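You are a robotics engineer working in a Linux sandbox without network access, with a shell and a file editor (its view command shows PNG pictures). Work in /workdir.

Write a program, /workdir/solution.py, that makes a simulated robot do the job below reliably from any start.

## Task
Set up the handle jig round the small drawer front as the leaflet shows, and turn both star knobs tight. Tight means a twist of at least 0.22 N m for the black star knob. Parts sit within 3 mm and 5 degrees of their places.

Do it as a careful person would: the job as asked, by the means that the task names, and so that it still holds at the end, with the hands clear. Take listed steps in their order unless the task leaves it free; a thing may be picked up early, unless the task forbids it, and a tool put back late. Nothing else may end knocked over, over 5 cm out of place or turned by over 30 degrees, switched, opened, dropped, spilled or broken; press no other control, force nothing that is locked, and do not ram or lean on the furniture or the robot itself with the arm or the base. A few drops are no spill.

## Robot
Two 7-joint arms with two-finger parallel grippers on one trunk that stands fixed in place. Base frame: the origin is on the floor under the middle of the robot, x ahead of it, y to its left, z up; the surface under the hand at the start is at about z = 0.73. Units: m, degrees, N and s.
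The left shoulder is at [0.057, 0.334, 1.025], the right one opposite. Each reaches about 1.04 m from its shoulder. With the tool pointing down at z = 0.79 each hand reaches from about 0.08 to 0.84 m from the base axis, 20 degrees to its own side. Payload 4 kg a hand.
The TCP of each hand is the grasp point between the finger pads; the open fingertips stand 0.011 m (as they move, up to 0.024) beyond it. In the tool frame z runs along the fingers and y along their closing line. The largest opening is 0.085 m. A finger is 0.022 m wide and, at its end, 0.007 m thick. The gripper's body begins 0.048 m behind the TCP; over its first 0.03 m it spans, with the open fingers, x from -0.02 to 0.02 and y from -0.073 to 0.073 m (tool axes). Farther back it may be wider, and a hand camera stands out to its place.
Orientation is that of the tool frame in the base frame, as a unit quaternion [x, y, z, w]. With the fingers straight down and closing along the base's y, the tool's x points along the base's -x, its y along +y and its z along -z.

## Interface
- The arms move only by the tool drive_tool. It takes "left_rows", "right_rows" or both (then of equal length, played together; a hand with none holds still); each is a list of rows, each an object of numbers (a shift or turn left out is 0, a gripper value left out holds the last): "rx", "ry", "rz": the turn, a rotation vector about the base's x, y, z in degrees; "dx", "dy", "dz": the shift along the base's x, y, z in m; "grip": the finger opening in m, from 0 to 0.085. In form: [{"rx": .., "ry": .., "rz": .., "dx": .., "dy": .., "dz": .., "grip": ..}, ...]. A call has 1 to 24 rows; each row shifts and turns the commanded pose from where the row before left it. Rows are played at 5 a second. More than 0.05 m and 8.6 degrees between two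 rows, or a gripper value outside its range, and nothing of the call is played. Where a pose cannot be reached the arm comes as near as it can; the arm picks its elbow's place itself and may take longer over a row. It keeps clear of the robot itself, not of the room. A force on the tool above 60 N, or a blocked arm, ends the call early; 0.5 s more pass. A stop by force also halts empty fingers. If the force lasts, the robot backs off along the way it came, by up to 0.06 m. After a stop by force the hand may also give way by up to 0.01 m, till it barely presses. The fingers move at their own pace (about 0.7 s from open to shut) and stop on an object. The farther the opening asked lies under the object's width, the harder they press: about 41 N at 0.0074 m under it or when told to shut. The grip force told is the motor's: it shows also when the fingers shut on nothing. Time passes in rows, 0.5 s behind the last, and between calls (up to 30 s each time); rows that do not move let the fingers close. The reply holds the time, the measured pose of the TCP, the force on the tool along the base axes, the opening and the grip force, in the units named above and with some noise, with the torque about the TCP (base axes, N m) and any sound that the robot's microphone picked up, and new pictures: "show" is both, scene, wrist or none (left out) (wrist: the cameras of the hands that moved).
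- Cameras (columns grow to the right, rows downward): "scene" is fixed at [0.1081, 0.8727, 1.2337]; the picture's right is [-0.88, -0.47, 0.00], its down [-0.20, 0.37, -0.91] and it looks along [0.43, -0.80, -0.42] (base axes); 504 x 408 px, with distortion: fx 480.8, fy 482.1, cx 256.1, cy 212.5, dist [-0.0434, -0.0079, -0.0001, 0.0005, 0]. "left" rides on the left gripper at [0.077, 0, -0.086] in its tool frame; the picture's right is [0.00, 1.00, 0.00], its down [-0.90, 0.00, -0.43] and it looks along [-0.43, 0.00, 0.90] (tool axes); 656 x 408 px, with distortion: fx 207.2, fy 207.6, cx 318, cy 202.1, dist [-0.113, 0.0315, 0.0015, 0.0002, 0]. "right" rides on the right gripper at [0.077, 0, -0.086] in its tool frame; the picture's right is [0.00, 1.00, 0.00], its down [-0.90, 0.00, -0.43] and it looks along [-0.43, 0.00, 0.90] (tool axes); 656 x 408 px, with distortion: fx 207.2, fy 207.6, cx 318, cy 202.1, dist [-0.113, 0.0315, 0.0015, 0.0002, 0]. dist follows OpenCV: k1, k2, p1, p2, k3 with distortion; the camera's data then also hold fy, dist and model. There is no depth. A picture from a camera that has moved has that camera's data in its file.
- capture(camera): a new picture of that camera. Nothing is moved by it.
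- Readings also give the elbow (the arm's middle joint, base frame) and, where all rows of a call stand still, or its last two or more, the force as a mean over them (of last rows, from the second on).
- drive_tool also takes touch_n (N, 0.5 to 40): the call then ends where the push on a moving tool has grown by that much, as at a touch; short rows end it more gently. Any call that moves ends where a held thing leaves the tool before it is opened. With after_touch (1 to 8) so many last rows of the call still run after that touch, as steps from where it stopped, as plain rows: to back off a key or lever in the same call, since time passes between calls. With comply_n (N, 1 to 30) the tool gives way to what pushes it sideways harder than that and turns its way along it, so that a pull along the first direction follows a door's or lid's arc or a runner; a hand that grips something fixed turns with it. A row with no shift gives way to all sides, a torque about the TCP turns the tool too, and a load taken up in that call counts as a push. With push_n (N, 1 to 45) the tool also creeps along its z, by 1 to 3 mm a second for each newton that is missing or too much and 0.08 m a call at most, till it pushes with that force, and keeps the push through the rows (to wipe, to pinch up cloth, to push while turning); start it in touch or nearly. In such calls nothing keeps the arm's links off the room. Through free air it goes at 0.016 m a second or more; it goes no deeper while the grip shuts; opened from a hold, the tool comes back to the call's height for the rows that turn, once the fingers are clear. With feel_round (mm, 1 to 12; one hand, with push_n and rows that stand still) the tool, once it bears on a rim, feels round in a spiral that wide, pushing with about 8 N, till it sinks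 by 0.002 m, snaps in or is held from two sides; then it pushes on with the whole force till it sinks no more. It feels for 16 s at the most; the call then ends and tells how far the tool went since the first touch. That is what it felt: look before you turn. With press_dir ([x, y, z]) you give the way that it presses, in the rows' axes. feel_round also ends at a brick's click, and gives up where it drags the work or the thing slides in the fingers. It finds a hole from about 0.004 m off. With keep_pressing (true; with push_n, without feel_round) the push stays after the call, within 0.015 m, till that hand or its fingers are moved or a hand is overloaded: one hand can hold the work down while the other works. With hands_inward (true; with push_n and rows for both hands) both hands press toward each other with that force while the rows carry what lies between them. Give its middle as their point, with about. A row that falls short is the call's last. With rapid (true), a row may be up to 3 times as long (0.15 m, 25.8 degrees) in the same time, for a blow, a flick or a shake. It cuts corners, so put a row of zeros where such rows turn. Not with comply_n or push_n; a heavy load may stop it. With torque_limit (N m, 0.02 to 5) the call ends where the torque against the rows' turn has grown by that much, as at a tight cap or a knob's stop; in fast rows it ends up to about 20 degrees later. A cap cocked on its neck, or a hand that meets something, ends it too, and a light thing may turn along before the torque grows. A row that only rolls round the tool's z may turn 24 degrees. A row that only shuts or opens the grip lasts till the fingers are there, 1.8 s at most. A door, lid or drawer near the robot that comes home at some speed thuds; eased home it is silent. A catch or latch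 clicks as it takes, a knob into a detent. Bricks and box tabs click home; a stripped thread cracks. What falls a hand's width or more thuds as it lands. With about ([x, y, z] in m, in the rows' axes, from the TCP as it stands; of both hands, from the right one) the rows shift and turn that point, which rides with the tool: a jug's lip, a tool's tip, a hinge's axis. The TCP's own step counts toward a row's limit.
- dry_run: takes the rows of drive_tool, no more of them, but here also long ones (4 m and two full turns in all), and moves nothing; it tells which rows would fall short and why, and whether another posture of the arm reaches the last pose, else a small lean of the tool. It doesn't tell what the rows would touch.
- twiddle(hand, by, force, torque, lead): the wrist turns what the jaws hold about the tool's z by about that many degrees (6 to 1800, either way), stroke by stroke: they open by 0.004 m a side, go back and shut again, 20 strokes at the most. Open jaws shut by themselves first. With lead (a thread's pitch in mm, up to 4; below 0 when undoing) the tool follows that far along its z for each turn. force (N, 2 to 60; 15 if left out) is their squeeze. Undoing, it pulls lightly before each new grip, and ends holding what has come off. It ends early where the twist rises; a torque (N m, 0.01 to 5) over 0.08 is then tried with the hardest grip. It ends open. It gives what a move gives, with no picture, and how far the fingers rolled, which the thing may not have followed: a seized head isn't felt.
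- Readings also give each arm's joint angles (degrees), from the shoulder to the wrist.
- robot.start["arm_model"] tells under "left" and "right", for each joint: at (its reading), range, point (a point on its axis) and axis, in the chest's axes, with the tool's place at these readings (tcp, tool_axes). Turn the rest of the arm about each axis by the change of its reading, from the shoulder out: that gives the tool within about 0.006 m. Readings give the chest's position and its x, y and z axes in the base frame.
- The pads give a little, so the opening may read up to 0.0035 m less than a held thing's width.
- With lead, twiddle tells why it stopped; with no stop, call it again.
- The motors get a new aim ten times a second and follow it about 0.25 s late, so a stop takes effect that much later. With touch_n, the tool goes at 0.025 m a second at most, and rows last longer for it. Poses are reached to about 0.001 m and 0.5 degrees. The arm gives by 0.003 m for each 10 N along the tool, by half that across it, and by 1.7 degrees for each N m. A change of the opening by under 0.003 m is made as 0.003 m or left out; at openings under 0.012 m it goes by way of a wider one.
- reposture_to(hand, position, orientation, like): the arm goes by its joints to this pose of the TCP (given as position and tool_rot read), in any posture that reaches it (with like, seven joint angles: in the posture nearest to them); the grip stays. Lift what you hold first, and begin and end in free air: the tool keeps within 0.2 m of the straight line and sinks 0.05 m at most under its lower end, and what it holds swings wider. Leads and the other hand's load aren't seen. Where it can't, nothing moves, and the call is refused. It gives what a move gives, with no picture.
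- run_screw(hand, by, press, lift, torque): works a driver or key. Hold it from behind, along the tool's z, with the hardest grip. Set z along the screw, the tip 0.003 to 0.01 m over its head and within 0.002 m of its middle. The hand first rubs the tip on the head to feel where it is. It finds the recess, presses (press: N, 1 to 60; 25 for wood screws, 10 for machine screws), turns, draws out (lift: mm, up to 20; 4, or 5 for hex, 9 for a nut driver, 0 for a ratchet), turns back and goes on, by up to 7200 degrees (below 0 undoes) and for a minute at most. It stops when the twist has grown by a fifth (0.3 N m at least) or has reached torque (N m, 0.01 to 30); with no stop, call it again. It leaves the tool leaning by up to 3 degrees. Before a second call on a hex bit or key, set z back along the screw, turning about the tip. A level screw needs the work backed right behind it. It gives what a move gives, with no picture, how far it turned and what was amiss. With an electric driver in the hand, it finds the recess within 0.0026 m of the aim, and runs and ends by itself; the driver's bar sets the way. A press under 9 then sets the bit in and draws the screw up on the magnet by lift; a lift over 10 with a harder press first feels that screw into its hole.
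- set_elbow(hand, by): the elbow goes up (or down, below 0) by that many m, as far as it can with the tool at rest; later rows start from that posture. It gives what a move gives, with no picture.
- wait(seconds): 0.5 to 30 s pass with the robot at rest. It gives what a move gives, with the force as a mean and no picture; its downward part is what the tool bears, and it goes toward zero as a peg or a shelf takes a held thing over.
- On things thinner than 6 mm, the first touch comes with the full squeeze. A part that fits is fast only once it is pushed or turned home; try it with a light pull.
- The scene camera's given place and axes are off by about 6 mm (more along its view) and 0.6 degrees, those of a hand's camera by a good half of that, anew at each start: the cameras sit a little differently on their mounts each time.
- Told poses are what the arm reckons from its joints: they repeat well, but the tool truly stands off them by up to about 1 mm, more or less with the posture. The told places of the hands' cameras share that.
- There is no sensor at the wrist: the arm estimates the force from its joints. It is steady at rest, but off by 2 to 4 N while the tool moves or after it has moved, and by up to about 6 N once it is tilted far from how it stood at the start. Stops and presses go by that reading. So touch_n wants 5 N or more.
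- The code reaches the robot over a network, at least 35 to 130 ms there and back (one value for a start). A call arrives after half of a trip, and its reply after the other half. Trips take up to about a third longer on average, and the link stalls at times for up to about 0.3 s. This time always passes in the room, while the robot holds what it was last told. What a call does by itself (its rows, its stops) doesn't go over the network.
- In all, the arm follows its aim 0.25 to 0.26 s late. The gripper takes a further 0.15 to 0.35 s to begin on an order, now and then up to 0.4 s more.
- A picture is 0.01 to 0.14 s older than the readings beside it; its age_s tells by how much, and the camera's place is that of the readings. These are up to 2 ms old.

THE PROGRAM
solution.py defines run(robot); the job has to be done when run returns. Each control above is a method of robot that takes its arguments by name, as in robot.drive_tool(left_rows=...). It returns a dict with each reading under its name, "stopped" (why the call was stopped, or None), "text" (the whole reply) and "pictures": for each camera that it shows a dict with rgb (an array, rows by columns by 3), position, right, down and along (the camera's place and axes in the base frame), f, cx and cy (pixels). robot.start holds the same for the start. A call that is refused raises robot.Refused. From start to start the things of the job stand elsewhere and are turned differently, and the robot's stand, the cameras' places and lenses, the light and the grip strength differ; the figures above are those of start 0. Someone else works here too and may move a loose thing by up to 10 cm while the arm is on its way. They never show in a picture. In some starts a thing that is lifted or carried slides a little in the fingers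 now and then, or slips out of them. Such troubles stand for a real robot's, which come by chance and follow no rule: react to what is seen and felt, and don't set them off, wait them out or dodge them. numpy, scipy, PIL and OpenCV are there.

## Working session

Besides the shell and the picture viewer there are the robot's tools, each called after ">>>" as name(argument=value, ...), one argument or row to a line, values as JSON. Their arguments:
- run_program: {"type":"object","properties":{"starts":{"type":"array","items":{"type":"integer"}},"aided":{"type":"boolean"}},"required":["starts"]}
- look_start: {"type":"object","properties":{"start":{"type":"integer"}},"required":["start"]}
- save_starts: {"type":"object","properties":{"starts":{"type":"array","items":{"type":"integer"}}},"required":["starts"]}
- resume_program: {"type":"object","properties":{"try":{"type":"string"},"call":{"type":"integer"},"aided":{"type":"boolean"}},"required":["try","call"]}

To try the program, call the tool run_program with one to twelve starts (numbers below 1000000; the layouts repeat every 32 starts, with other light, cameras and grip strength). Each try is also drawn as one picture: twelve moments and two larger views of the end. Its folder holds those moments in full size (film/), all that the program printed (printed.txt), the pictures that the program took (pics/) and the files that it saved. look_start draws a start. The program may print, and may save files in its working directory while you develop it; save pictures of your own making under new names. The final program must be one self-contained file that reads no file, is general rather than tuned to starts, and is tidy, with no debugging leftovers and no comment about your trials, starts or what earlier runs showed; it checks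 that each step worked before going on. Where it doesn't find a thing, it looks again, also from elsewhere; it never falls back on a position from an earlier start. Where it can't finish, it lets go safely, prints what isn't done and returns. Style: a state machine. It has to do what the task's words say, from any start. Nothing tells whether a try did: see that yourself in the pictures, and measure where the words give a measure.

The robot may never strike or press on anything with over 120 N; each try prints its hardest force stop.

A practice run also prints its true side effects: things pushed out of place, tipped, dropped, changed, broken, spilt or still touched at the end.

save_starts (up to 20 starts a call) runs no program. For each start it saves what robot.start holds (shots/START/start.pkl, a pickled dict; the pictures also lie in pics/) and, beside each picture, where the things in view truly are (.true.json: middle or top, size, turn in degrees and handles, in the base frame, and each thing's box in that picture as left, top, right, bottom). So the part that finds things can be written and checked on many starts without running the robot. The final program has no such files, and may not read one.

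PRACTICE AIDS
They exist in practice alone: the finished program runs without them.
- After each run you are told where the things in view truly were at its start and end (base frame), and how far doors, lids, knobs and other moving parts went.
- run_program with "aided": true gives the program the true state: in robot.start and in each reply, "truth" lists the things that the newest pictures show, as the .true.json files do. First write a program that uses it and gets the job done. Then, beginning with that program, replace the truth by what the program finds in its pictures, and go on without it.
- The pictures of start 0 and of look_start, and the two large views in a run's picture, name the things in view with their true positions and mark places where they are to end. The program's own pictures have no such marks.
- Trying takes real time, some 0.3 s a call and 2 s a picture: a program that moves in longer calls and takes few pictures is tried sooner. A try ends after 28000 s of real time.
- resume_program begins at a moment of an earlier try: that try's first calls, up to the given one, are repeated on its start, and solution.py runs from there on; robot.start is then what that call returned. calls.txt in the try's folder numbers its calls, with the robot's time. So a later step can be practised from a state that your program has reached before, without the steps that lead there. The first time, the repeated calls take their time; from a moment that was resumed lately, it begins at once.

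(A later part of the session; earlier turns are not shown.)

View /workdir/runs/002_start1/pics/000_scene.png

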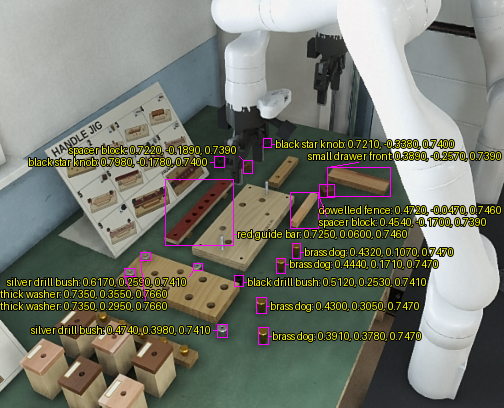

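View /workdir/runs/002_start1/pics/000_right.png

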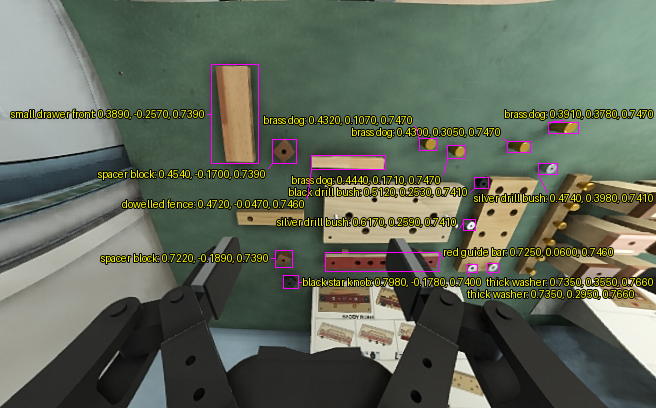

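```bash
cd /workdir && mkdir -p v && python3 -c "
import cv2,numpy as np
for c in ['scene','right','left']:
    im=cv2.imread(f'shots/0/pics/000_{c}.png')
    cv2.imwrite(f'v/s0_{c}.png',cv2.resize(im,None,fx=2.5,fy=2.5,interpolation=cv2.INTER_CUBIC))
ims=[cv2.imread(f'shots/{i}/pics/000_scene.png') for i in range(16)]
cv2.imwrite('v/scenes.png',np.vstack([np.hstack(ims[i*4:i*4+4]) for i in range(4)]))
"
python3 - <<'E'
import json
for i in range(16):
    seen={}
    for c in ['scene','right','left']:
        for t in json.load(open(f'/workdir/shots/{i}/pics/000_{c}.true.json'))['things']:
            seen[(t['name'],tuple(t['centre']))]=t
    print('start',i,len(seen))
    for k in sorted(seen):
        t=seen[k]; print('   ',t['name'],t['centre'],t['size'],t['yaw'],t['tilt'],t['foot_top_z'],{a:b for a,b in t.items() if a not in('name','centre','size','yaw','tilt','foot_top_z','box')})
E
```

```text
start 0 16
    black drill bush [0.431, 0.27, 0.741] [0.021, 0.02, 0.023] -174.0 0 [0.73, 0.753] {}
    black star knob [0.681, -0.138, 0.74] [0.04, 0.038, 0.021] 97.0 0 [0.73, 0.751] {}
    black star knob [0.802, -0.254, 0.74] [0.04, 0.038, 0.021] 76.0 0 [0.73, 0.751] {}
    brass dog [0.355, 0.353, 0.747] [0.02, 0.02, 0.034] -34.0 0 [0.73, 0.763] {}
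    brass dog [0.433, 0.217, 0.747] [0.02, 0.02, 0.034] 97.0 0 [0.73, 0.763] {}
    brass dog [0.434, 0.057, 0.747] [0.02, 0.02, 0.034] -116.0 0 [0.73, 0.763] {}
    brass dog [0.746, 0.406, 0.747] [0.02, 0.02, 0.034] -141.0 0 [0.73, 0.763] {}
    dowelled fence [0.603, -0.21, 0.749] [0.14, 0.02, 0.031] -90.0 0 [0.734, 0.765] {}
    red guide bar [0.725, 0.06, 0.746] [0.29, 0.04, 0.012] -90.0 0 [0.74, 0.752] {}
    silver drill bush [0.455, 0.179, 0.741] [0.021, 0.02, 0.023] 7.0 0 [0.73, 0.753] {}
    silver drill bush [0.456, 0.318, 0.741] [0.021, 0.02, 0.023] 78.0 0 [0.73, 0.753] {}
    small drawer front [0.46, -0.165, 0.739] [0.17, 0.056, 0.018] -166.0 0 [0.73, 0.748] {}
    spacer block [0.751, -0.136, 0.739] [0.032, 0.032, 0.019] -57.0 0 [0.73, 0.749] {}
    spacer block [0.806, -0.317, 0.739] [0.032, 0.032, 0.019] 66.0 0 [0.73, 0.749] {}
    thick washer [0.735, 0.295, 0.766] [0.024, 0.023, 0.004] -90.0 0 [0.764, 0.768] {}
    thick washer [0.735, 0.355, 0.766] [0.024, 0.023, 0.004] -90.0 0 [0.764, 0.768] {}
start 1 16
    black drill bush [0.512, 0.253, 0.741] [0.021, 0.02, 0.023] -110.0 0 [0.73, 0.753] {}
    black star knob [0.721, -0.338, 0.74] [0.04, 0.038, 0.021] -160.0 0 [0.73, 0.751] {}
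    black star knob [0.798, -0.178, 0.74] [0.04, 0.038, 0.021] 110.0 0 [0.73, 0.751] {}
    brass dog [0.391, 0.378, 0.747] [0.02, 0.02, 0.034] -42.0 0 [0.73, 0.763] {}
    brass dog [0.43, 0.305, 0.747] [0.02, 0.02, 0.034] 155.0 0 [0.73, 0.763] {}
    brass dog [0.432, 0.107, 0.747] [0.02, 0.02, 0.034] 30.0 0 [0.73, 0.763] {}
    brass dog [0.444, 0.171, 0.747] [0.02, 0.02, 0.034] 6.0 0 [0.73, 0.763] {}
    dowelled fence [0.472, -0.047, 0.746] [0.14, 0.02, 0.031] 89.0 0 [0.73, 0.761] {}
    red guide bar [0.725, 0.06, 0.746] [0.29, 0.04, 0.012] -90.0 0 [0.74, 0.752] {}
    silver drill bush [0.474, 0.398, 0.741] [0.021, 0.02, 0.023] -49.0 0 [0.73, 0.753] {}
    silver drill bush [0.617, 0.259, 0.741] [0.021, 0.02, 0.023] 6.0 0 [0.73, 0.753] {}
    small drawer front [0.389, -0.257, 0.739] [0.17, 0.056, 0.018] 178.0 0 [0.73, 0.748] {}
    spacer block [0.454, -0.17, 0.739] [0.032, 0.032, 0.019] 132.0 0 [0.73, 0.749] {}
    spacer block [0.722, -0.189, 0.739] [0.032, 0.032, 0.019] -119.0 0 [0.73, 0.749] {}
    thick washer [0.735, 0.295, 0.766] [0.024, 0.023, 0.004] -90.0 0 [0.764, 0.768] {}
    thick washer [0.735, 0.355, 0.766] [0.024, 0.023, 0.004] -90.0 0 [0.764, 0.768] {}
start 2 16
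    black drill bush [0.539, 0.223, 0.741] [0.021, 0.02, 0.023] 17.0 180 [0.73, 0.753] {}
    black star knob [0.669, -0.169, 0.74] [0.04, 0.038, 0.021] 102.0 0 [0.73, 0.751] {}
    black star knob [0.817, -0.221, 0.74] [0.04, 0.038, 0.021] -138.0 0 [0.73, 0.751] {}
    brass dog [0.388, 0.258, 0.747] [0.02, 0.02, 0.034] 1.0 0 [0.73, 0.763] {}
    brass dog [0.39, 0.366, 0.747] [0.02, 0.02, 0.034] 91.0 0 [0.73, 0.763] {}
    brass dog [0.481, 0.205, 0.747] [0.02, 0.02, 0.034] 127.0 0 [0.73, 0.763] {}
    brass dog [0.497, 0.141, 0.747] [0.02, 0.02, 0.034] 173.0 0 [0.73, 0.763] {}
    dowelled fence [0.422, -0.106, 0.746] [0.14, 0.02, 0.031] 151.0 0 [0.73, 0.761] {}
    red guide bar [0.725, 0.06, 0.746] [0.29, 0.04, 0.012] -90.0 0 [0.74, 0.752] {}
    silver drill bush [0.673, 0.133, 0.741] [0.021, 0.02, 0.023] 146.0 0 [0.73, 0.753] {}
    silver drill bush [0.792, 0.353, 0.741] [0.021, 0.02, 0.023] 143.0 0 [0.73, 0.753] {}
    small drawer front [0.523, -0.26, 0.739] [0.17, 0.056, 0.018] -83.0 0 [0.73, 0.748] {}
    spacer block [0.43, 0.098, 0.739] [0.032, 0.032, 0.019] 128.0 0 [0.73, 0.749] {}
    spacer block [0.755, -0.313, 0.739] [0.032, 0.032, 0.019] 1.0 0 [0.73, 0.749] {}
    thick washer [0.735, 0.295, 0.766] [0.024, 0.023, 0.004] -90.0 0 [0.764, 0.768] {}
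    thick washer [0.735, 0.355, 0.766] [0.024, 0.023, 0.004] -90.0 0 [0.764, 0.768] {}
start 3 16
    black drill bush [0.6, 0.239, 0.741] [0.021, 0.02, 0.023] -107.0 0 [0.73, 0.753] {}
    black star knob [0.735, -0.231, 0.74] [0.04, 0.038, 0.021] 151.0 0 [0.73, 0.751] {}
    black star knob [0.759, -0.166, 0.74] [0.04, 0.038, 0.021] 84.0 0 [0.73, 0.751] {}
    brass dog [0.45, 0.186, 0.747] [0.02, 0.02, 0.034] -109.0 0 [0.73, 0.763] {}
    brass dog [0.451, 0.108, 0.747] [0.02, 0.02, 0.034] 89.0 0 [0.73, 0.763] {}
    brass dog [0.605, 0.43, 0.747] [0.02, 0.02, 0.034] -68.0 0 [0.73, 0.763] {}
    brass dog [0.761, 0.249, 0.747] [0.02, 0.02, 0.034] 22.0 0 [0.73, 0.763] {}
    dowelled fence [0.729, -0.336, 0.746] [0.14, 0.02, 0.031] -21.0 0 [0.73, 0.761] {}
    red guide bar [0.72, 0.075, 0.746] [0.29, 0.04, 0.012] -77.0 0 [0.74, 0.752] {}
    silver drill bush [0.463, 0.294, 0.741] [0.021, 0.02, 0.023] -120.0 0 [0.73, 0.753] {}
    silver drill bush [0.503, 0.214, 0.741] [0.021, 0.02, 0.023] -107.0 0 [0.73, 0.753] {}
    small drawer front [0.385, -0.115, 0.739] [0.17, 0.056, 0.018] -166.0 0 [0.73, 0.748] {}
    spacer block [0.554, -0.141, 0.739] [0.032, 0.032, 0.019] -2.0 0 [0.73, 0.749] {}
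    spacer block [0.655, -0.192, 0.739] [0.032, 0.032, 0.019] 150.0 0 [0.73, 0.749] {}
    thick washer [0.735, 0.295, 0.766] [0.024, 0.023, 0.004] -90.0 0 [0.764, 0.768] {}
    thick washer [0.735, 0.355, 0.766] [0.024, 0.023, 0.004] -90.0 0 [0.764, 0.768] {}
start 4 16
    black drill bush [0.688, 0.209, 0.741] [0.021, 0.02, 0.023] -73.0 0 [0.73, 0.753] {}
    black star knob [0.731, -0.176, 0.74] [0.04, 0.038, 0.021] -152.0 0 [0.73, 0.751] {}
    black star knob [0.759, -0.255, 0.74] [0.04, 0.038, 0.021] 112.0 0 [0.73, 0.751] {}
    brass dog [0.325, 0.116, 0.747] [0.02, 0.02, 0.034] 58.0 0 [0.73, 0.763] {}
    brass dog [0.421, 0.076, 0.747] [0.02, 0.02, 0.034] 138.0 0 [0.73, 0.763] {}
    brass dog [0.621, 0.19, 0.747] [0.02, 0.02, 0.034] 75.0 0 [0.73, 0.763] {}
    brass dog [0.835, 0.275, 0.747] [0.02, 0.02, 0.034] -165.0 0 [0.73, 0.763] {}
    dowelled fence [0.679, -0.264, 0.746] [0.14, 0.02, 0.031] 90.0 0 [0.73, 0.761] {}
    red guide bar [0.73, 0.011, 0.746] [0.29, 0.04, 0.012] -91.0 0 [0.74, 0.752] {}
    silver drill bush [0.487, 0.131, 0.74] [0.021, 0.02, 0.023] -89.0 90 [0.73, 0.75] {}
    silver drill bush [0.516, 0.19, 0.741] [0.021, 0.02, 0.023] 61.0 0 [0.73, 0.753] {}
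    small drawer front [0.421, -0.145, 0.739] [0.17, 0.056, 0.018] -63.0 0 [0.73, 0.748] {}
    spacer block [0.73, -0.344, 0.739] [0.032, 0.032, 0.019] -172.0 0 [0.73, 0.749] {}
    spacer block [0.817, -0.356, 0.739] [0.032, 0.032, 0.019] -3.0 0 [0.73, 0.749] {}
    thick washer [0.735, 0.245, 0.766] [0.024, 0.023, 0.004] -90.0 0 [0.764, 0.768] {}
    thick washer [0.735, 0.305, 0.766] [0.024, 0.023, 0.004] -90.0 0 [0.764, 0.768] {}
start 5 16
    black drill bush [0.452, 0.382, 0.741] [0.021, 0.02, 0.023] 53.0 0 [0.73, 0.753] {}
    black star knob [0.661, -0.117, 0.74] [0.04, 0.038, 0.021] 96.0 0 [0.73, 0.751] {}
    black star knob [0.717, -0.296, 0.74] [0.04, 0.038, 0.021] 29.0 0 [0.73, 0.751] {}
    brass dog [0.412, 0.049, 0.747] [0.02, 0.02, 0.034] -111.0 0 [0.73, 0.763] {}
    brass dog [0.507, -0.023, 0.747] [0.02, 0.02, 0.034] 155.0 0 [0.73, 0.763] {}
    brass dog [0.67, 0.418, 0.74] [0.02, 0.02, 0.034] -172.0 83 [0.724, 0.755] {}
    brass dog [0.68, 0.151, 0.747] [0.02, 0.02, 0.034] -3.0 0 [0.73, 0.763] {}
    dowelled fence [0.651, -0.307, 0.746] [0.14, 0.02, 0.031] 95.0 0 [0.73, 0.761] {}
    red guide bar [0.725, 0.06, 0.746] [0.29, 0.04, 0.012] -90.0 0 [0.74, 0.752] {}
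    silver drill bush [0.483, 0.248, 0.741] [0.021, 0.02, 0.023] 112.0 180 [0.73, 0.753] {}
    silver drill bush [0.487, 0.434, 0.741] [0.021, 0.02, 0.023] -123.0 0 [0.73, 0.753] {}
    small drawer front [0.434, -0.188, 0.739] [0.17, 0.056, 0.018] -32.0 0 [0.73, 0.748] {}
    spacer block [0.535, -0.352, 0.739] [0.032, 0.032, 0.019] 30.0 0 [0.73, 0.749] {}
    spacer block [0.716, -0.375, 0.739] [0.032, 0.032, 0.019] -96.0 0 [0.73, 0.749] {}
    thick washer [0.735, 0.295, 0.766] [0.024, 0.023, 0.004] -90.0 0 [0.764, 0.768] {}
    thick washer [0.735, 0.355, 0.766] [0.024, 0.023, 0.004] -90.0 0 [0.764, 0.768] {}
start 6 16
    black drill bush [0.687, -0.001, 0.74] [0.021, 0.02, 0.023] 88.0 90 [0.726, 0.754] {}
    black star knob [0.734, -0.28, 0.74] [0.04, 0.038, 0.021] 53.0 0 [0.73, 0.751] {}
    black star knob [0.824, -0.347, 0.74] [0.04, 0.038, 0.021] 101.0 0 [0.73, 0.751] {}
    brass dog [0.398, 0.162, 0.747] [0.02, 0.02, 0.034] 61.0 0 [0.73, 0.763] {}
    brass dog [0.455, 0.022, 0.747] [0.02, 0.02, 0.034] -88.0 0 [0.73, 0.763] {}
    brass dog [0.663, 0.319, 0.747] [0.02, 0.02, 0.034] 54.0 0 [0.73, 0.763] {}
    brass dog [0.716, 0.33, 0.747] [0.02, 0.02, 0.034] 120.0 0 [0.73, 0.763] {}
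    dowelled fence [0.399, -0.19, 0.746] [0.14, 0.02, 0.031] 174.0 0 [0.73, 0.761] {}
    red guide bar [0.725, -0.04, 0.746] [0.29, 0.04, 0.012] -90.0 0 [0.74, 0.752] {}
    silver drill bush [0.43, 0.103, 0.741] [0.021, 0.02, 0.023] -49.0 0 [0.73, 0.753] {}
    silver drill bush [0.478, 0.326, 0.741] [0.021, 0.02, 0.023] -178.0 0 [0.73, 0.753] {}
    small drawer front [0.443, -0.33, 0.739] [0.17, 0.056, 0.018] -135.0 0 [0.73, 0.748] {}
    spacer block [0.441, -0.068, 0.739] [0.032, 0.032, 0.019] 54.0 0 [0.73, 0.749] {}
    spacer block [0.729, -0.402, 0.739] [0.032, 0.032, 0.019] 27.0 0 [0.73, 0.749] {}
    thick washer [0.735, 0.195, 0.766] [0.024, 0.023, 0.004] -90.0 0 [0.764, 0.768] {}
    thick washer [0.735, 0.255, 0.766] [0.024, 0.023, 0.004] -90.0 0 [0.764, 0.768] {}
start 7 16
    black drill bush [0.427, 0.231, 0.741] [0.021, 0.02, 0.023] 170.0 0 [0.73, 0.753] {}
    black star knob [0.703, -0.26, 0.74] [0.04, 0.038, 0.021] 80.0 0 [0.73, 0.751] {}
    black star knob [0.829, -0.313, 0.74] [0.04, 0.038, 0.021] 142.0 0 [0.73, 0.751] {}
    brass dog [0.383, 0.103, 0.747] [0.02, 0.02, 0.034] -86.0 0 [0.73, 0.763] {}
    brass dog [0.455, 0.332, 0.747] [0.02, 0.02, 0.034] 32.0 0 [0.73, 0.763] {}
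    brass dog [0.712, 0.142, 0.747] [0.02, 0.02, 0.034] 178.0 0 [0.73, 0.763] {}
    brass dog [0.712, 0.297, 0.747] [0.02, 0.02, 0.034] -24.0 0 [0.73, 0.763] {}
    dowelled fence [0.603, -0.31, 0.749] [0.14, 0.02, 0.031] -90.0 0 [0.734, 0.765] {}
    red guide bar [0.724, -0.038, 0.746] [0.29, 0.04, 0.012] -86.0 0 [0.74, 0.752] {}
    silver drill bush [0.491, 0.09, 0.741] [0.021, 0.02, 0.023] 97.0 0 [0.73, 0.753] {}
    silver drill bush [0.652, 0.141, 0.741] [0.021, 0.02, 0.023] -13.0 0 [0.73, 0.753] {}
    small drawer front [0.529, -0.288, 0.739] [0.17, 0.056, 0.018] -87.0 0 [0.73, 0.748] {}
    spacer block [0.339, -0.254, 0.739] [0.032, 0.032, 0.019] 131.0 0 [0.73, 0.749] {}
    spacer block [0.751, -0.361, 0.739] [0.032, 0.032, 0.019] -151.0 0 [0.73, 0.749] {}
    thick washer [0.735, 0.195, 0.766] [0.024, 0.023, 0.004] -90.0 0 [0.764, 0.768] {}
    thick washer [0.735, 0.255, 0.766] [0.024, 0.023, 0.004] -90.0 0 [0.764, 0.768] {}
start 8 16
    black drill bush [0.812, 0.225, 0.741] [0.021, 0.02, 0.023] 145.0 0 [0.73, 0.753] {}
    black star knob [0.764, -0.335, 0.74] [0.04, 0.038, 0.021] 117.0 0 [0.73, 0.751] {}
    black star knob [0.767, -0.227, 0.74] [0.04, 0.038, 0.021] 95.0 0 [0.73, 0.751] {}
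    brass dog [0.388, 0.073, 0.747] [0.02, 0.02, 0.034] 68.0 0 [0.73, 0.763] {}
    brass dog [0.531, 0.16, 0.747] [0.02, 0.02, 0.034] 13.0 6 [0.729, 0.765] {}
    brass dog [0.625, 0.316, 0.747] [0.02, 0.02, 0.034] 108.0 0 [0.73, 0.763] {}
    brass dog [0.686, 0.317, 0.747] [0.02, 0.02, 0.034] 157.0 0 [0.73, 0.763] {}
    dowelled fence [0.66, -0.317, 0.746] [0.14, 0.02, 0.031] 63.0 0 [0.73, 0.761] {}
    red guide bar [0.725, -0.039, 0.746] [0.29, 0.04, 0.012] -93.0 0 [0.74, 0.752] {}
    silver drill bush [0.465, 0.168, 0.741] [0.021, 0.02, 0.023] -146.0 0 [0.73, 0.753] {}
    silver drill bush [0.468, 0.232, 0.741] [0.021, 0.02, 0.023] -141.0 0 [0.73, 0.753] {}
    small drawer front [0.398, -0.179, 0.739] [0.17, 0.056, 0.018] 4.0 0 [0.73, 0.748] {}
    spacer block [0.671, -0.439, 0.739] [0.032, 0.032, 0.019] 178.0 0 [0.73, 0.749] {}
    spacer block [0.833, -0.319, 0.739] [0.032, 0.032, 0.019] -5.0 0 [0.73, 0.749] {}
    thick washer [0.735, 0.195, 0.766] [0.024, 0.023, 0.004] -90.0 0 [0.764, 0.768] {}
    thick washer [0.735, 0.255, 0.766] [0.024, 0.023, 0.004] -90.0 0 [0.764, 0.768] {}
start 9 16
    black drill bush [0.559, 0.157, 0.741] [0.021, 0.02, 0.023] -135.0 0 [0.73, 0.753] {}
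    black star knob [0.716, -0.384, 0.74] [0.04, 0.038, 0.021] -1.0 0 [0.73, 0.751] {}
    black star knob [0.735, -0.247, 0.74] [0.04, 0.038, 0.021] 94.0 0 [0.73, 0.751] {}
    brass dog [0.386, 0.135, 0.747] [0.02, 0.02, 0.034] 102.0 0 [0.73, 0.763] {}
    brass dog [0.556, 0.318, 0.747] [0.02, 0.02, 0.034] 141.0 0 [0.73, 0.763] {}
    brass dog [0.665, 0.129, 0.747] [0.02, 0.02, 0.034] -121.0 0 [0.73, 0.763] {}
    brass dog [0.867, 0.233, 0.747] [0.02, 0.02, 0.034] 61.0 0 [0.73, 0.763] {}
    dowelled fence [0.654, -0.344, 0.746] [0.14, 0.02, 0.031] -96.0 0 [0.73, 0.761] {}
    red guide bar [0.726, -0.02, 0.746] [0.29, 0.04, 0.012] -86.0 0 [0.74, 0.752] {}
    silver drill bush [0.671, 0.301, 0.741] [0.021, 0.02, 0.023] 65.0 0 [0.73, 0.753] {}
    silver drill bush [0.825, 0.195, 0.741] [0.021, 0.02, 0.023] -9.0 0 [0.73, 0.753] {}
    small drawer front [0.424, -0.307, 0.739] [0.17, 0.056, 0.018] -34.0 0 [0.73, 0.748] {}
    spacer block [0.458, -0.15, 0.739] [0.032, 0.032, 0.019] -76.0 0 [0.73, 0.749] {}
    spacer block [0.659, -0.226, 0.739] [0.032, 0.032, 0.019] -40.0 0 [0.73, 0.749] {}
    thick washer [0.735, 0.195, 0.766] [0.024, 0.023, 0.004] -90.0 0 [0.764, 0.768] {}
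    thick washer [0.735, 0.255, 0.766] [0.024, 0.023, 0.004] -90.0 0 [0.764, 0.768] {}
start 10 16
    black drill bush [0.654, 0.247, 0.741] [0.021, 0.02, 0.023] 38.0 0 [0.73, 0.753] {}
    black star knob [0.736, -0.149, 0.74] [0.04, 0.038, 0.021] 97.0 0 [0.73, 0.751] {}
    black star knob [0.753, -0.265, 0.74] [0.04, 0.038, 0.021] 82.0 0 [0.73, 0.751] {}
    brass dog [0.437, 0.37, 0.747] [0.02, 0.02, 0.034] 60.0 0 [0.73, 0.763] {}
    brass dog [0.443, 0.279, 0.747] [0.02, 0.02, 0.034] 128.0 0 [0.73, 0.763] {}
    brass dog [0.453, 0.457, 0.747] [0.02, 0.02, 0.034] -109.0 0 [0.73, 0.763] {}
    brass dog [0.88, 0.305, 0.747] [0.02, 0.02, 0.034] 90.0 0 [0.73, 0.763] {}
    dowelled fence [0.716, -0.326, 0.746] [0.14, 0.02, 0.031] -10.0 0 [0.73, 0.761] {}
    red guide bar [0.721, 0.056, 0.746] [0.29, 0.04, 0.012] -90.0 0 [0.74, 0.752] {}
    silver drill bush [0.476, 0.22, 0.741] [0.021, 0.02, 0.023] -171.0 0 [0.73, 0.753] {}
    silver drill bush [0.49, 0.051, 0.741] [0.021, 0.02, 0.023] -24.0 0 [0.73, 0.753] {}
    small drawer front [0.467, -0.247, 0.739] [0.17, 0.056, 0.018] 100.0 0 [0.73, 0.748] {}
    spacer block [0.669, -0.222, 0.739] [0.032, 0.032, 0.019] -85.0 0 [0.73, 0.749] {}
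    spacer block [0.825, -0.237, 0.739] [0.032, 0.032, 0.019] -166.0 0 [0.73, 0.749] {}
    thick washer [0.735, 0.295, 0.766] [0.024, 0.023, 0.004] -90.0 0 [0.764, 0.768] {}
    thick washer [0.735, 0.355, 0.766] [0.024, 0.023, 0.004] -90.0 0 [0.764, 0.768] {}
start 11 16
    black drill bush [0.45, 0.212, 0.741] [0.021, 0.02, 0.023] 151.0 0 [0.73, 0.753] {}
    black star knob [0.704, -0.17, 0.74] [0.04, 0.038, 0.021] 156.0 0 [0.73, 0.751] {}
    black star knob [0.74, -0.262, 0.74] [0.04, 0.038, 0.021] 122.0 0 [0.73, 0.751] {}
    brass dog [0.312, 0.264, 0.747] [0.02, 0.02, 0.034] 29.0 0 [0.73, 0.763] {}
    brass dog [0.411, 0.121, 0.747] [0.02, 0.02, 0.034] 52.0 0 [0.73, 0.763] {}
    brass dog [0.477, 0.057, 0.747] [0.02, 0.02, 0.034] -151.0 0 [0.73, 0.763] {}
    brass dog [0.728, 0.416, 0.747] [0.02, 0.02, 0.034] 125.0 0 [0.73, 0.763] {}
    dowelled fence [0.859, -0.206, 0.746] [0.14, 0.02, 0.031] -110.0 0 [0.73, 0.761] {}
    red guide bar [0.725, 0.06, 0.746] [0.29, 0.04, 0.012] -90.0 0 [0.74, 0.752] {}
    silver drill bush [0.476, 0.146, 0.741] [0.021, 0.02, 0.023] 32.0 0 [0.73, 0.753] {}
    silver drill bush [0.492, 0.101, 0.741] [0.021, 0.02, 0.023] -153.0 0 [0.73, 0.753] {}
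    small drawer front [0.448, -0.16, 0.739] [0.17, 0.056, 0.018] 165.0 0 [0.73, 0.748] {}
    spacer block [0.525, -0.368, 0.739] [0.032, 0.032, 0.019] 176.0 0 [0.73, 0.749] {}
    spacer block [0.61, -0.114, 0.739] [0.032, 0.032, 0.019] -69.0 0 [0.73, 0.749] {}
    thick washer [0.735, 0.295, 0.766] [0.024, 0.023, 0.004] -90.0 0 [0.764, 0.768] {}
    thick washer [0.735, 0.355, 0.766] [0.024, 0.023, 0.004] -90.0 0 [0.764, 0.768] {}
start 12 16
    black drill bush [0.697, 0.157, 0.741] [0.021, 0.02, 0.023] -106.0 0 [0.73, 0.753] {}
    black star knob [0.7, -0.276, 0.74] [0.04, 0.038, 0.021] 68.0 0 [0.73, 0.751] {}
    black star knob [0.722, -0.353, 0.74] [0.04, 0.038, 0.021] 115.0 0 [0.73, 0.751] {}
    brass dog [0.442, 0.195, 0.747] [0.02, 0.02, 0.034] 80.0 0 [0.73, 0.763] {}
    brass dog [0.47, 0.039, 0.747] [0.02, 0.02, 0.034] -84.0 0 [0.73, 0.763] {}
    brass dog [0.495, 0.328, 0.747] [0.02, 0.02, 0.034] 54.0 0 [0.73, 0.763] {}
    brass dog [0.73, 0.334, 0.747] [0.02, 0.02, 0.034] -13.0 0 [0.73, 0.763] {}
    dowelled fence [0.802, -0.385, 0.746] [0.14, 0.02, 0.031] 84.0 0 [0.73, 0.761] {}
    red guide bar [0.725, -0.04, 0.746] [0.29, 0.04, 0.012] -90.0 0 [0.74, 0.752] {}
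    silver drill bush [0.453, -0.037, 0.741] [0.021, 0.02, 0.023] 24.0 0 [0.73, 0.753] {}
    silver drill bush [0.507, 0.107, 0.741] [0.021, 0.02, 0.023] 79.0 0 [0.73, 0.753] {}
    small drawer front [0.357, -0.191, 0.739] [0.17, 0.056, 0.018] -52.0 0 [0.73, 0.748] {}
    spacer block [0.483, -0.227, 0.739] [0.032, 0.032, 0.019] 132.0 0 [0.73, 0.749] {}
    spacer block [0.645, -0.383, 0.739] [0.032, 0.032, 0.019] 139.0 0 [0.73, 0.749] {}
    thick washer [0.735, 0.195, 0.766] [0.024, 0.023, 0.004] -90.0 0 [0.764, 0.768] {}
    thick washer [0.735, 0.255, 0.766] [0.024, 0.023, 0.004] -90.0 0 [0.764, 0.768] {}
start 13 16
    black drill bush [0.463, 0.146, 0.741] [0.021, 0.02, 0.023] 112.0 0 [0.73, 0.753] {}
    black star knob [0.724, -0.176, 0.74] [0.04, 0.038, 0.021] 85.0 0 [0.73, 0.751] {}
    black star knob [0.786, -0.229, 0.74] [0.04, 0.038, 0.021] 122.0 0 [0.73, 0.751] {}
    brass dog [0.376, 0.327, 0.747] [0.02, 0.02, 0.034] 87.0 0 [0.73, 0.763] {}
    brass dog [0.46, 0.005, 0.747] [0.02, 0.02, 0.034] 146.0 0 [0.73, 0.763] {}
    brass dog [0.475, 0.252, 0.747] [0.02, 0.02, 0.034] -131.0 0 [0.73, 0.763] {}
    brass dog [0.609, 0.393, 0.747] [0.02, 0.02, 0.034] -139.0 0 [0.73, 0.763] {}
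    dowelled fence [0.603, -0.21, 0.749] [0.14, 0.02, 0.031] -90.0 0 [0.734, 0.765] {}
    red guide bar [0.725, 0.06, 0.746] [0.29, 0.04, 0.012] -90.0 0 [0.74, 0.752] {}
    silver drill bush [0.556, 0.444, 0.741] [0.021, 0.02, 0.023] 155.0 0 [0.73, 0.753] {}
    silver drill bush [0.748, 0.447, 0.741] [0.021, 0.02, 0.023] -76.0 0 [0.73, 0.753] {}
    small drawer front [0.424, -0.215, 0.739] [0.17, 0.056, 0.018] 158.0 0 [0.73, 0.748] {}
    spacer block [0.448, 0.089, 0.739] [0.032, 0.032, 0.019] -165.0 0 [0.73, 0.749] {}
    spacer block [0.66, -0.168, 0.739] [0.032, 0.032, 0.019] 163.0 0 [0.73, 0.749] {}
    thick washer [0.735, 0.295, 0.766] [0.024, 0.023, 0.004] -90.0 0 [0.764, 0.768] {}
    thick washer [0.735, 0.355, 0.766] [0.024, 0.023, 0.004] -90.0 0 [0.764, 0.768] {}
start 14 16
    black drill bush [0.515, 0.432, 0.741] [0.021, 0.02, 0.023] 102.0 0 [0.73, 0.753] {}
    black star knob [0.727, -0.217, 0.74] [0.04, 0.038, 0.021] 114.0 0 [0.73, 0.751] {}
    black star knob [0.8, -0.176, 0.74] [0.04, 0.038, 0.021] 97.0 0 [0.73, 0.751] {}
    brass dog [0.386, 0.278, 0.747] [0.02, 0.02, 0.034] -100.0 0 [0.73, 0.763] {}
    brass dog [0.415, 0.194, 0.747] [0.02, 0.02, 0.034] -65.0 0 [0.73, 0.763] {}
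    brass dog [0.609, 0.419, 0.747] [0.02, 0.02, 0.034] -48.0 0 [0.73, 0.763] {}
    brass dog [0.745, 0.418, 0.747] [0.02, 0.02, 0.034] 174.0 0 [0.73, 0.763] {}
    dowelled fence [0.76, -0.34, 0.746] [0.14, 0.02, 0.031] 150.0 0 [0.73, 0.761] {}
    red guide bar [0.771, 0.084, 0.746] [0.29, 0.04, 0.012] 84.0 0 [0.74, 0.752] {}
    silver drill bush [0.542, 0.054, 0.741] [0.021, 0.02, 0.023] 104.0 0 [0.73, 0.753] {}
    silver drill bush [0.847, 0.403, 0.741] [0.021, 0.02, 0.023] -139.0 0 [0.73, 0.753] {}
    small drawer front [0.584, -0.203, 0.739] [0.17, 0.056, 0.018] -89.0 0 [0.73, 0.748] {}
    spacer block [0.404, -0.149, 0.739] [0.032, 0.032, 0.019] 142.0 0 [0.73, 0.749] {}
    spacer block [0.482, -0.162, 0.739] [0.032, 0.032, 0.019] 21.0 0 [0.73, 0.749] {}
    thick washer [0.785, 0.295, 0.766] [0.024, 0.023, 0.004] -90.0 0 [0.764, 0.768] {}
    thick washer [0.785, 0.355, 0.766] [0.024, 0.023, 0.004] -90.0 0 [0.764, 0.768] {}
start 15 16
    black drill bush [0.8, 0.228, 0.741] [0.021, 0.02, 0.023] -5.0 0 [0.73, 0.753] {}
    black star knob [0.707, -0.361, 0.74] [0.04, 0.038, 0.021] 90.0 0 [0.73, 0.751] {}
    black star knob [0.707, -0.222, 0.74] [0.04, 0.038, 0.021] 91.0 0 [0.73, 0.751] {}
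    brass dog [0.45, -0.043, 0.747] [0.02, 0.02, 0.034] 2.0 0 [0.73, 0.763] {}
    brass dog [0.464, 0.276, 0.747] [0.02, 0.02, 0.034] -16.0 0 [0.73, 0.763] {}
    brass dog [0.481, 0.112, 0.747] [0.02, 0.02, 0.034] 48.0 0 [0.73, 0.763] {}
    brass dog [0.633, 0.313, 0.747] [0.02, 0.02, 0.034] 92.0 0 [0.73, 0.763] {}
    dowelled fence [0.603, -0.31, 0.749] [0.14, 0.02, 0.031] -90.0 0 [0.734, 0.765] {}
    red guide bar [0.725, -0.04, 0.746] [0.29, 0.04, 0.012] -90.0 0 [0.74, 0.752] {}
    silver drill bush [0.458, 0.233, 0.741] [0.021, 0.02, 0.023] 146.0 0 [0.73, 0.753] {}
    silver drill bush [0.505, 0.013, 0.741] [0.021, 0.02, 0.023] 69.0 0 [0.73, 0.753] {}
    small drawer front [0.437, -0.316, 0.739] [0.17, 0.056, 0.018] 30.0 0 [0.73, 0.748] {}
    spacer block [0.443, -0.168, 0.739] [0.032, 0.032, 0.019] 93.0 0 [0.73, 0.749] {}
    spacer block [0.719, -0.287, 0.739] [0.032, 0.032, 0.019] -155.0 0 [0.73, 0.749] {}
    thick washer [0.735, 0.195, 0.766] [0.024, 0.023, 0.004] -90.0 0 [0.764, 0.768] {}
    thick washer [0.735, 0.255, 0.766] [0.024, 0.023, 0.004] -90.0 0 [0.764, 0.768] {}
```

View /workdir/v/s0_scene.png

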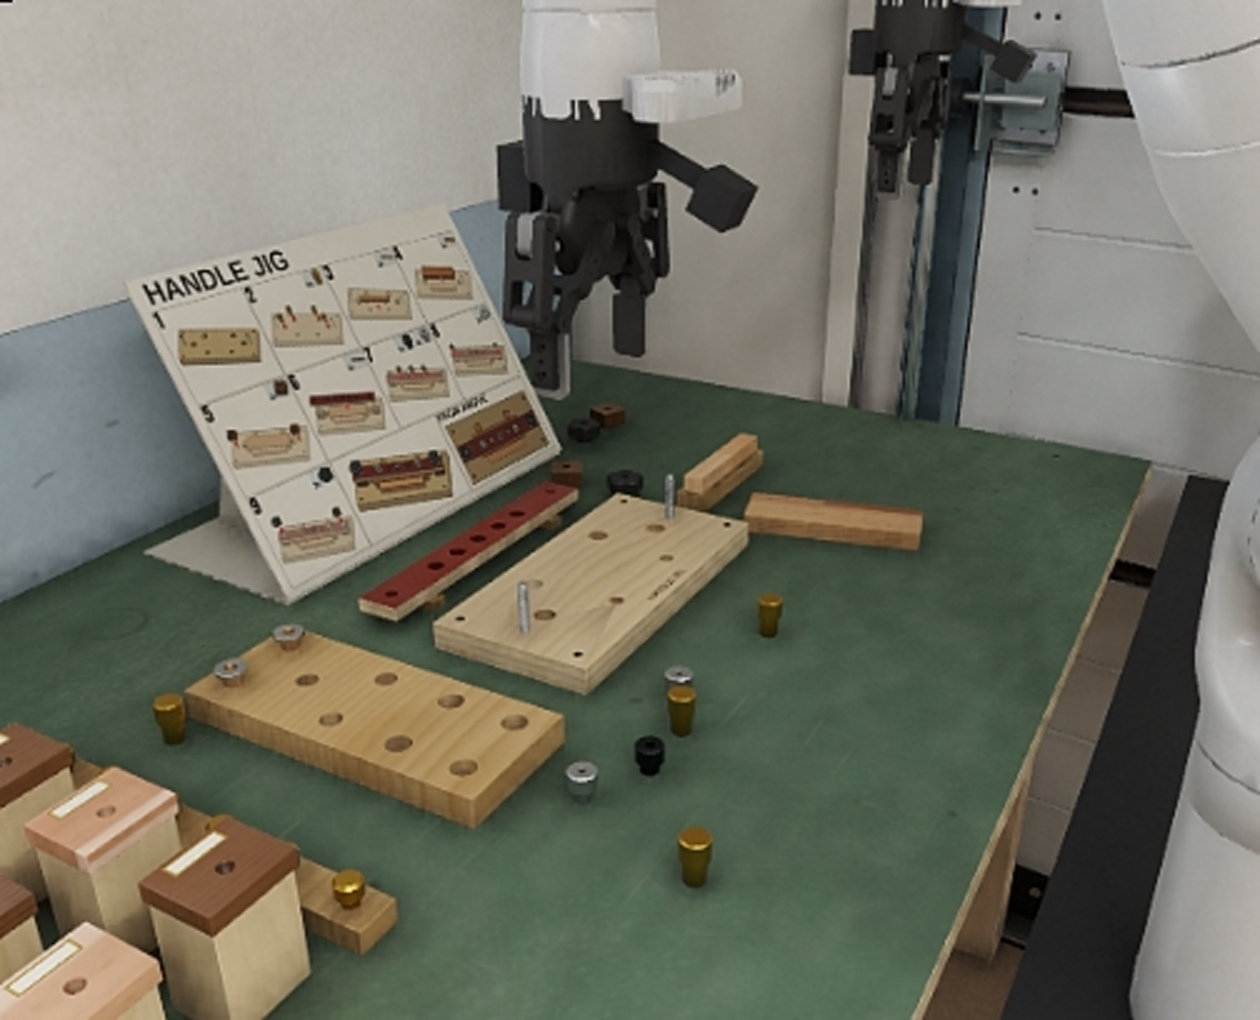

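View /workdir/v/scenes.png

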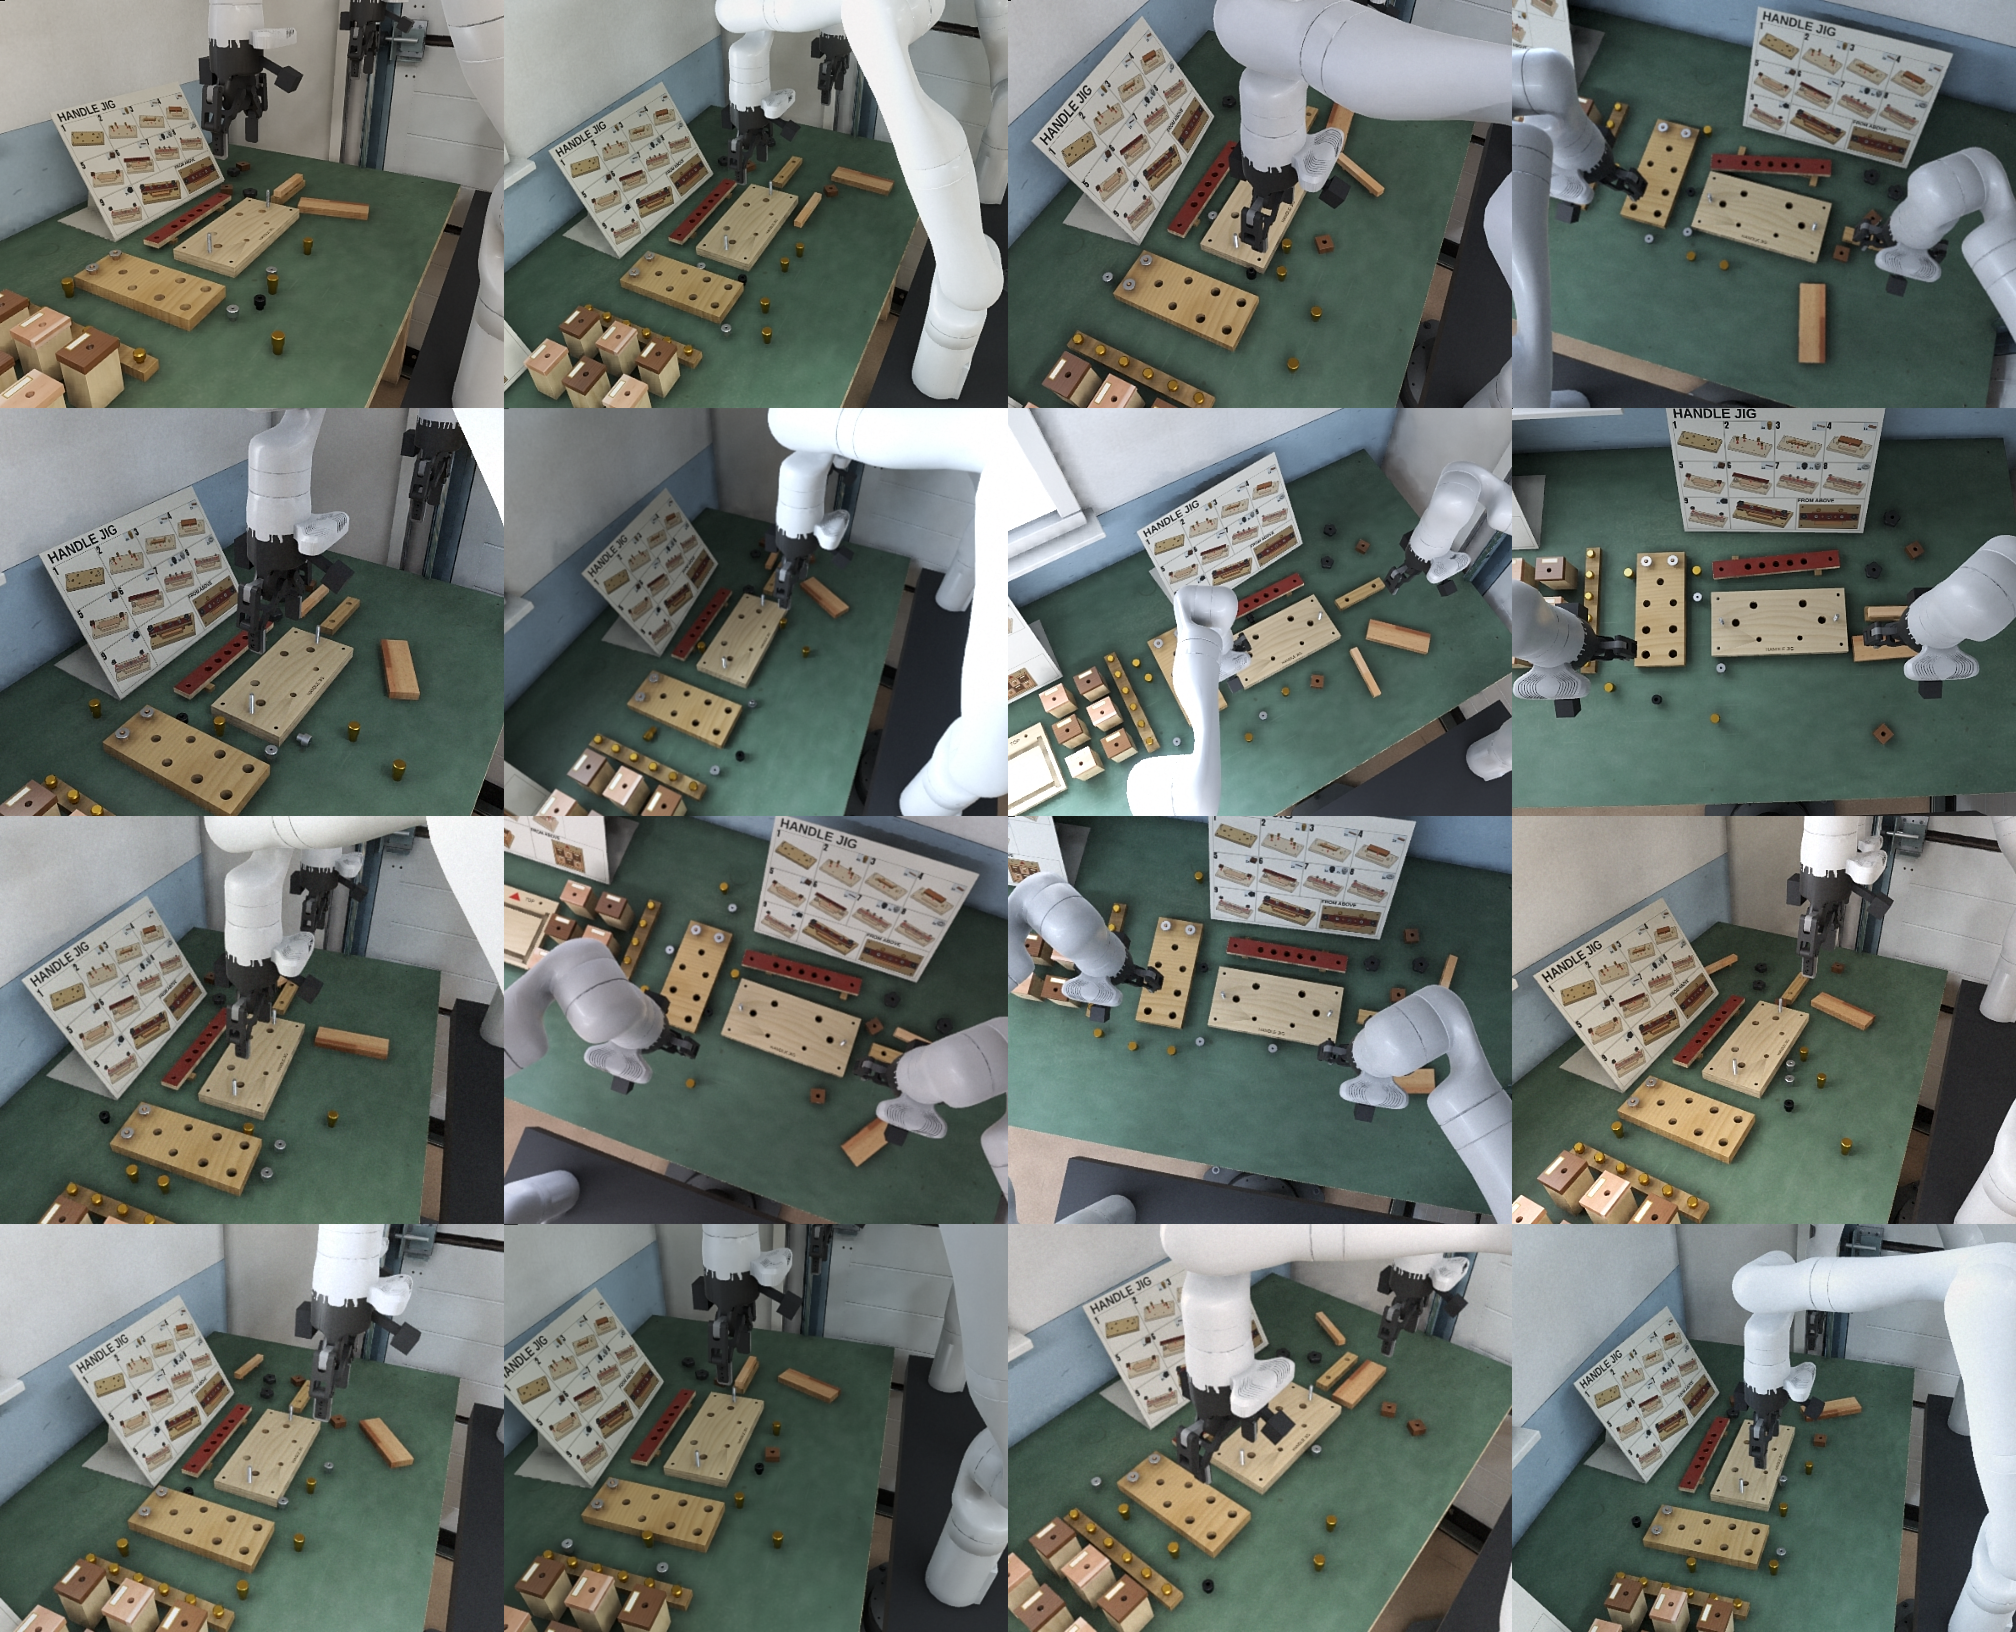

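>>> save_starts(
  starts=[16,17,18,19,20,21,22,23,24,25,26,27,28,29,30,31,32,33,34,37],
)

```text
shots/16: start.pkl, pics/000_scene.true.json, pics/000_right.true.json, pics/000_left.true.json
shots/17: start.pkl, pics/000_scene.true.json, pics/000_right.true.json, pics/000_left.true.json
shots/18: start.pkl, pics/000_scene.true.json, pics/000_right.true.json, pics/000_left.true.json
shots/19: start.pkl, pics/000_scene.true.json, pics/000_right.true.json, pics/000_left.true.json
shots/20: start.pkl, pics/000_scene.true.json, pics/000_right.true.json, pics/000_left.true.json
shots/21: start.pkl, pics/000_scene.true.json, pics/000_right.true.json, pics/000_left.true.json
shots/22: start.pkl, pics/000_scene.true.json, pics/000_right.true.json, pics/000_left.true.json
shots/23: start.pkl, pics/000_scene.true.json, pics/000_right.true.json, pics/000_left.true.json
shots/24: start.pkl, pics/000_scene.true.json, pics/000_right.true.json, pics/000_left.true.json
shots/25: start.pkl, pics/000_scene.true.json, pics/000_right.true.json, pics/000_left.true.json
shots/26: start.pkl, pics/000_scene.true.json, pics/000_right.true.json, pics/000_left.true.json
shots/27: start.pkl, pics/000_scene.true.json, pics/000_right.true.json, pics/000_left.true.json
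shots/28: start.pkl, pics/000_scene.true.json, pics/000_right.true.json, pics/000_left.true.json
shots/29: start.pkl, pics/000_scene.true.json, pics/000_right.true.json, pics/000_left.true.json
shots/30: start.pkl, pics/000_scene.true.json, pics/000_right.true.json, pics/000_left.true.json
shots/31: start.pkl, pics/000_scene.true.json, pics/000_right.true.json, pics/000_left.true.json
shots/32: start.pkl, pics/000_scene.true.json, pics/000_right.true.json, pics/000_left.true.json
shots/33: start.pkl, pics/000_scene.true.json, pics/000_right.true.json, pics/000_left.true.json
shots/34: start.pkl, pics/000_scene.true.json, pics/000_right.true.json, pics/000_left.true.json
shots/37: start.pkl, pics/000_scene.true.json, pics/000_right.true.json, pics/000_left.true.json
```

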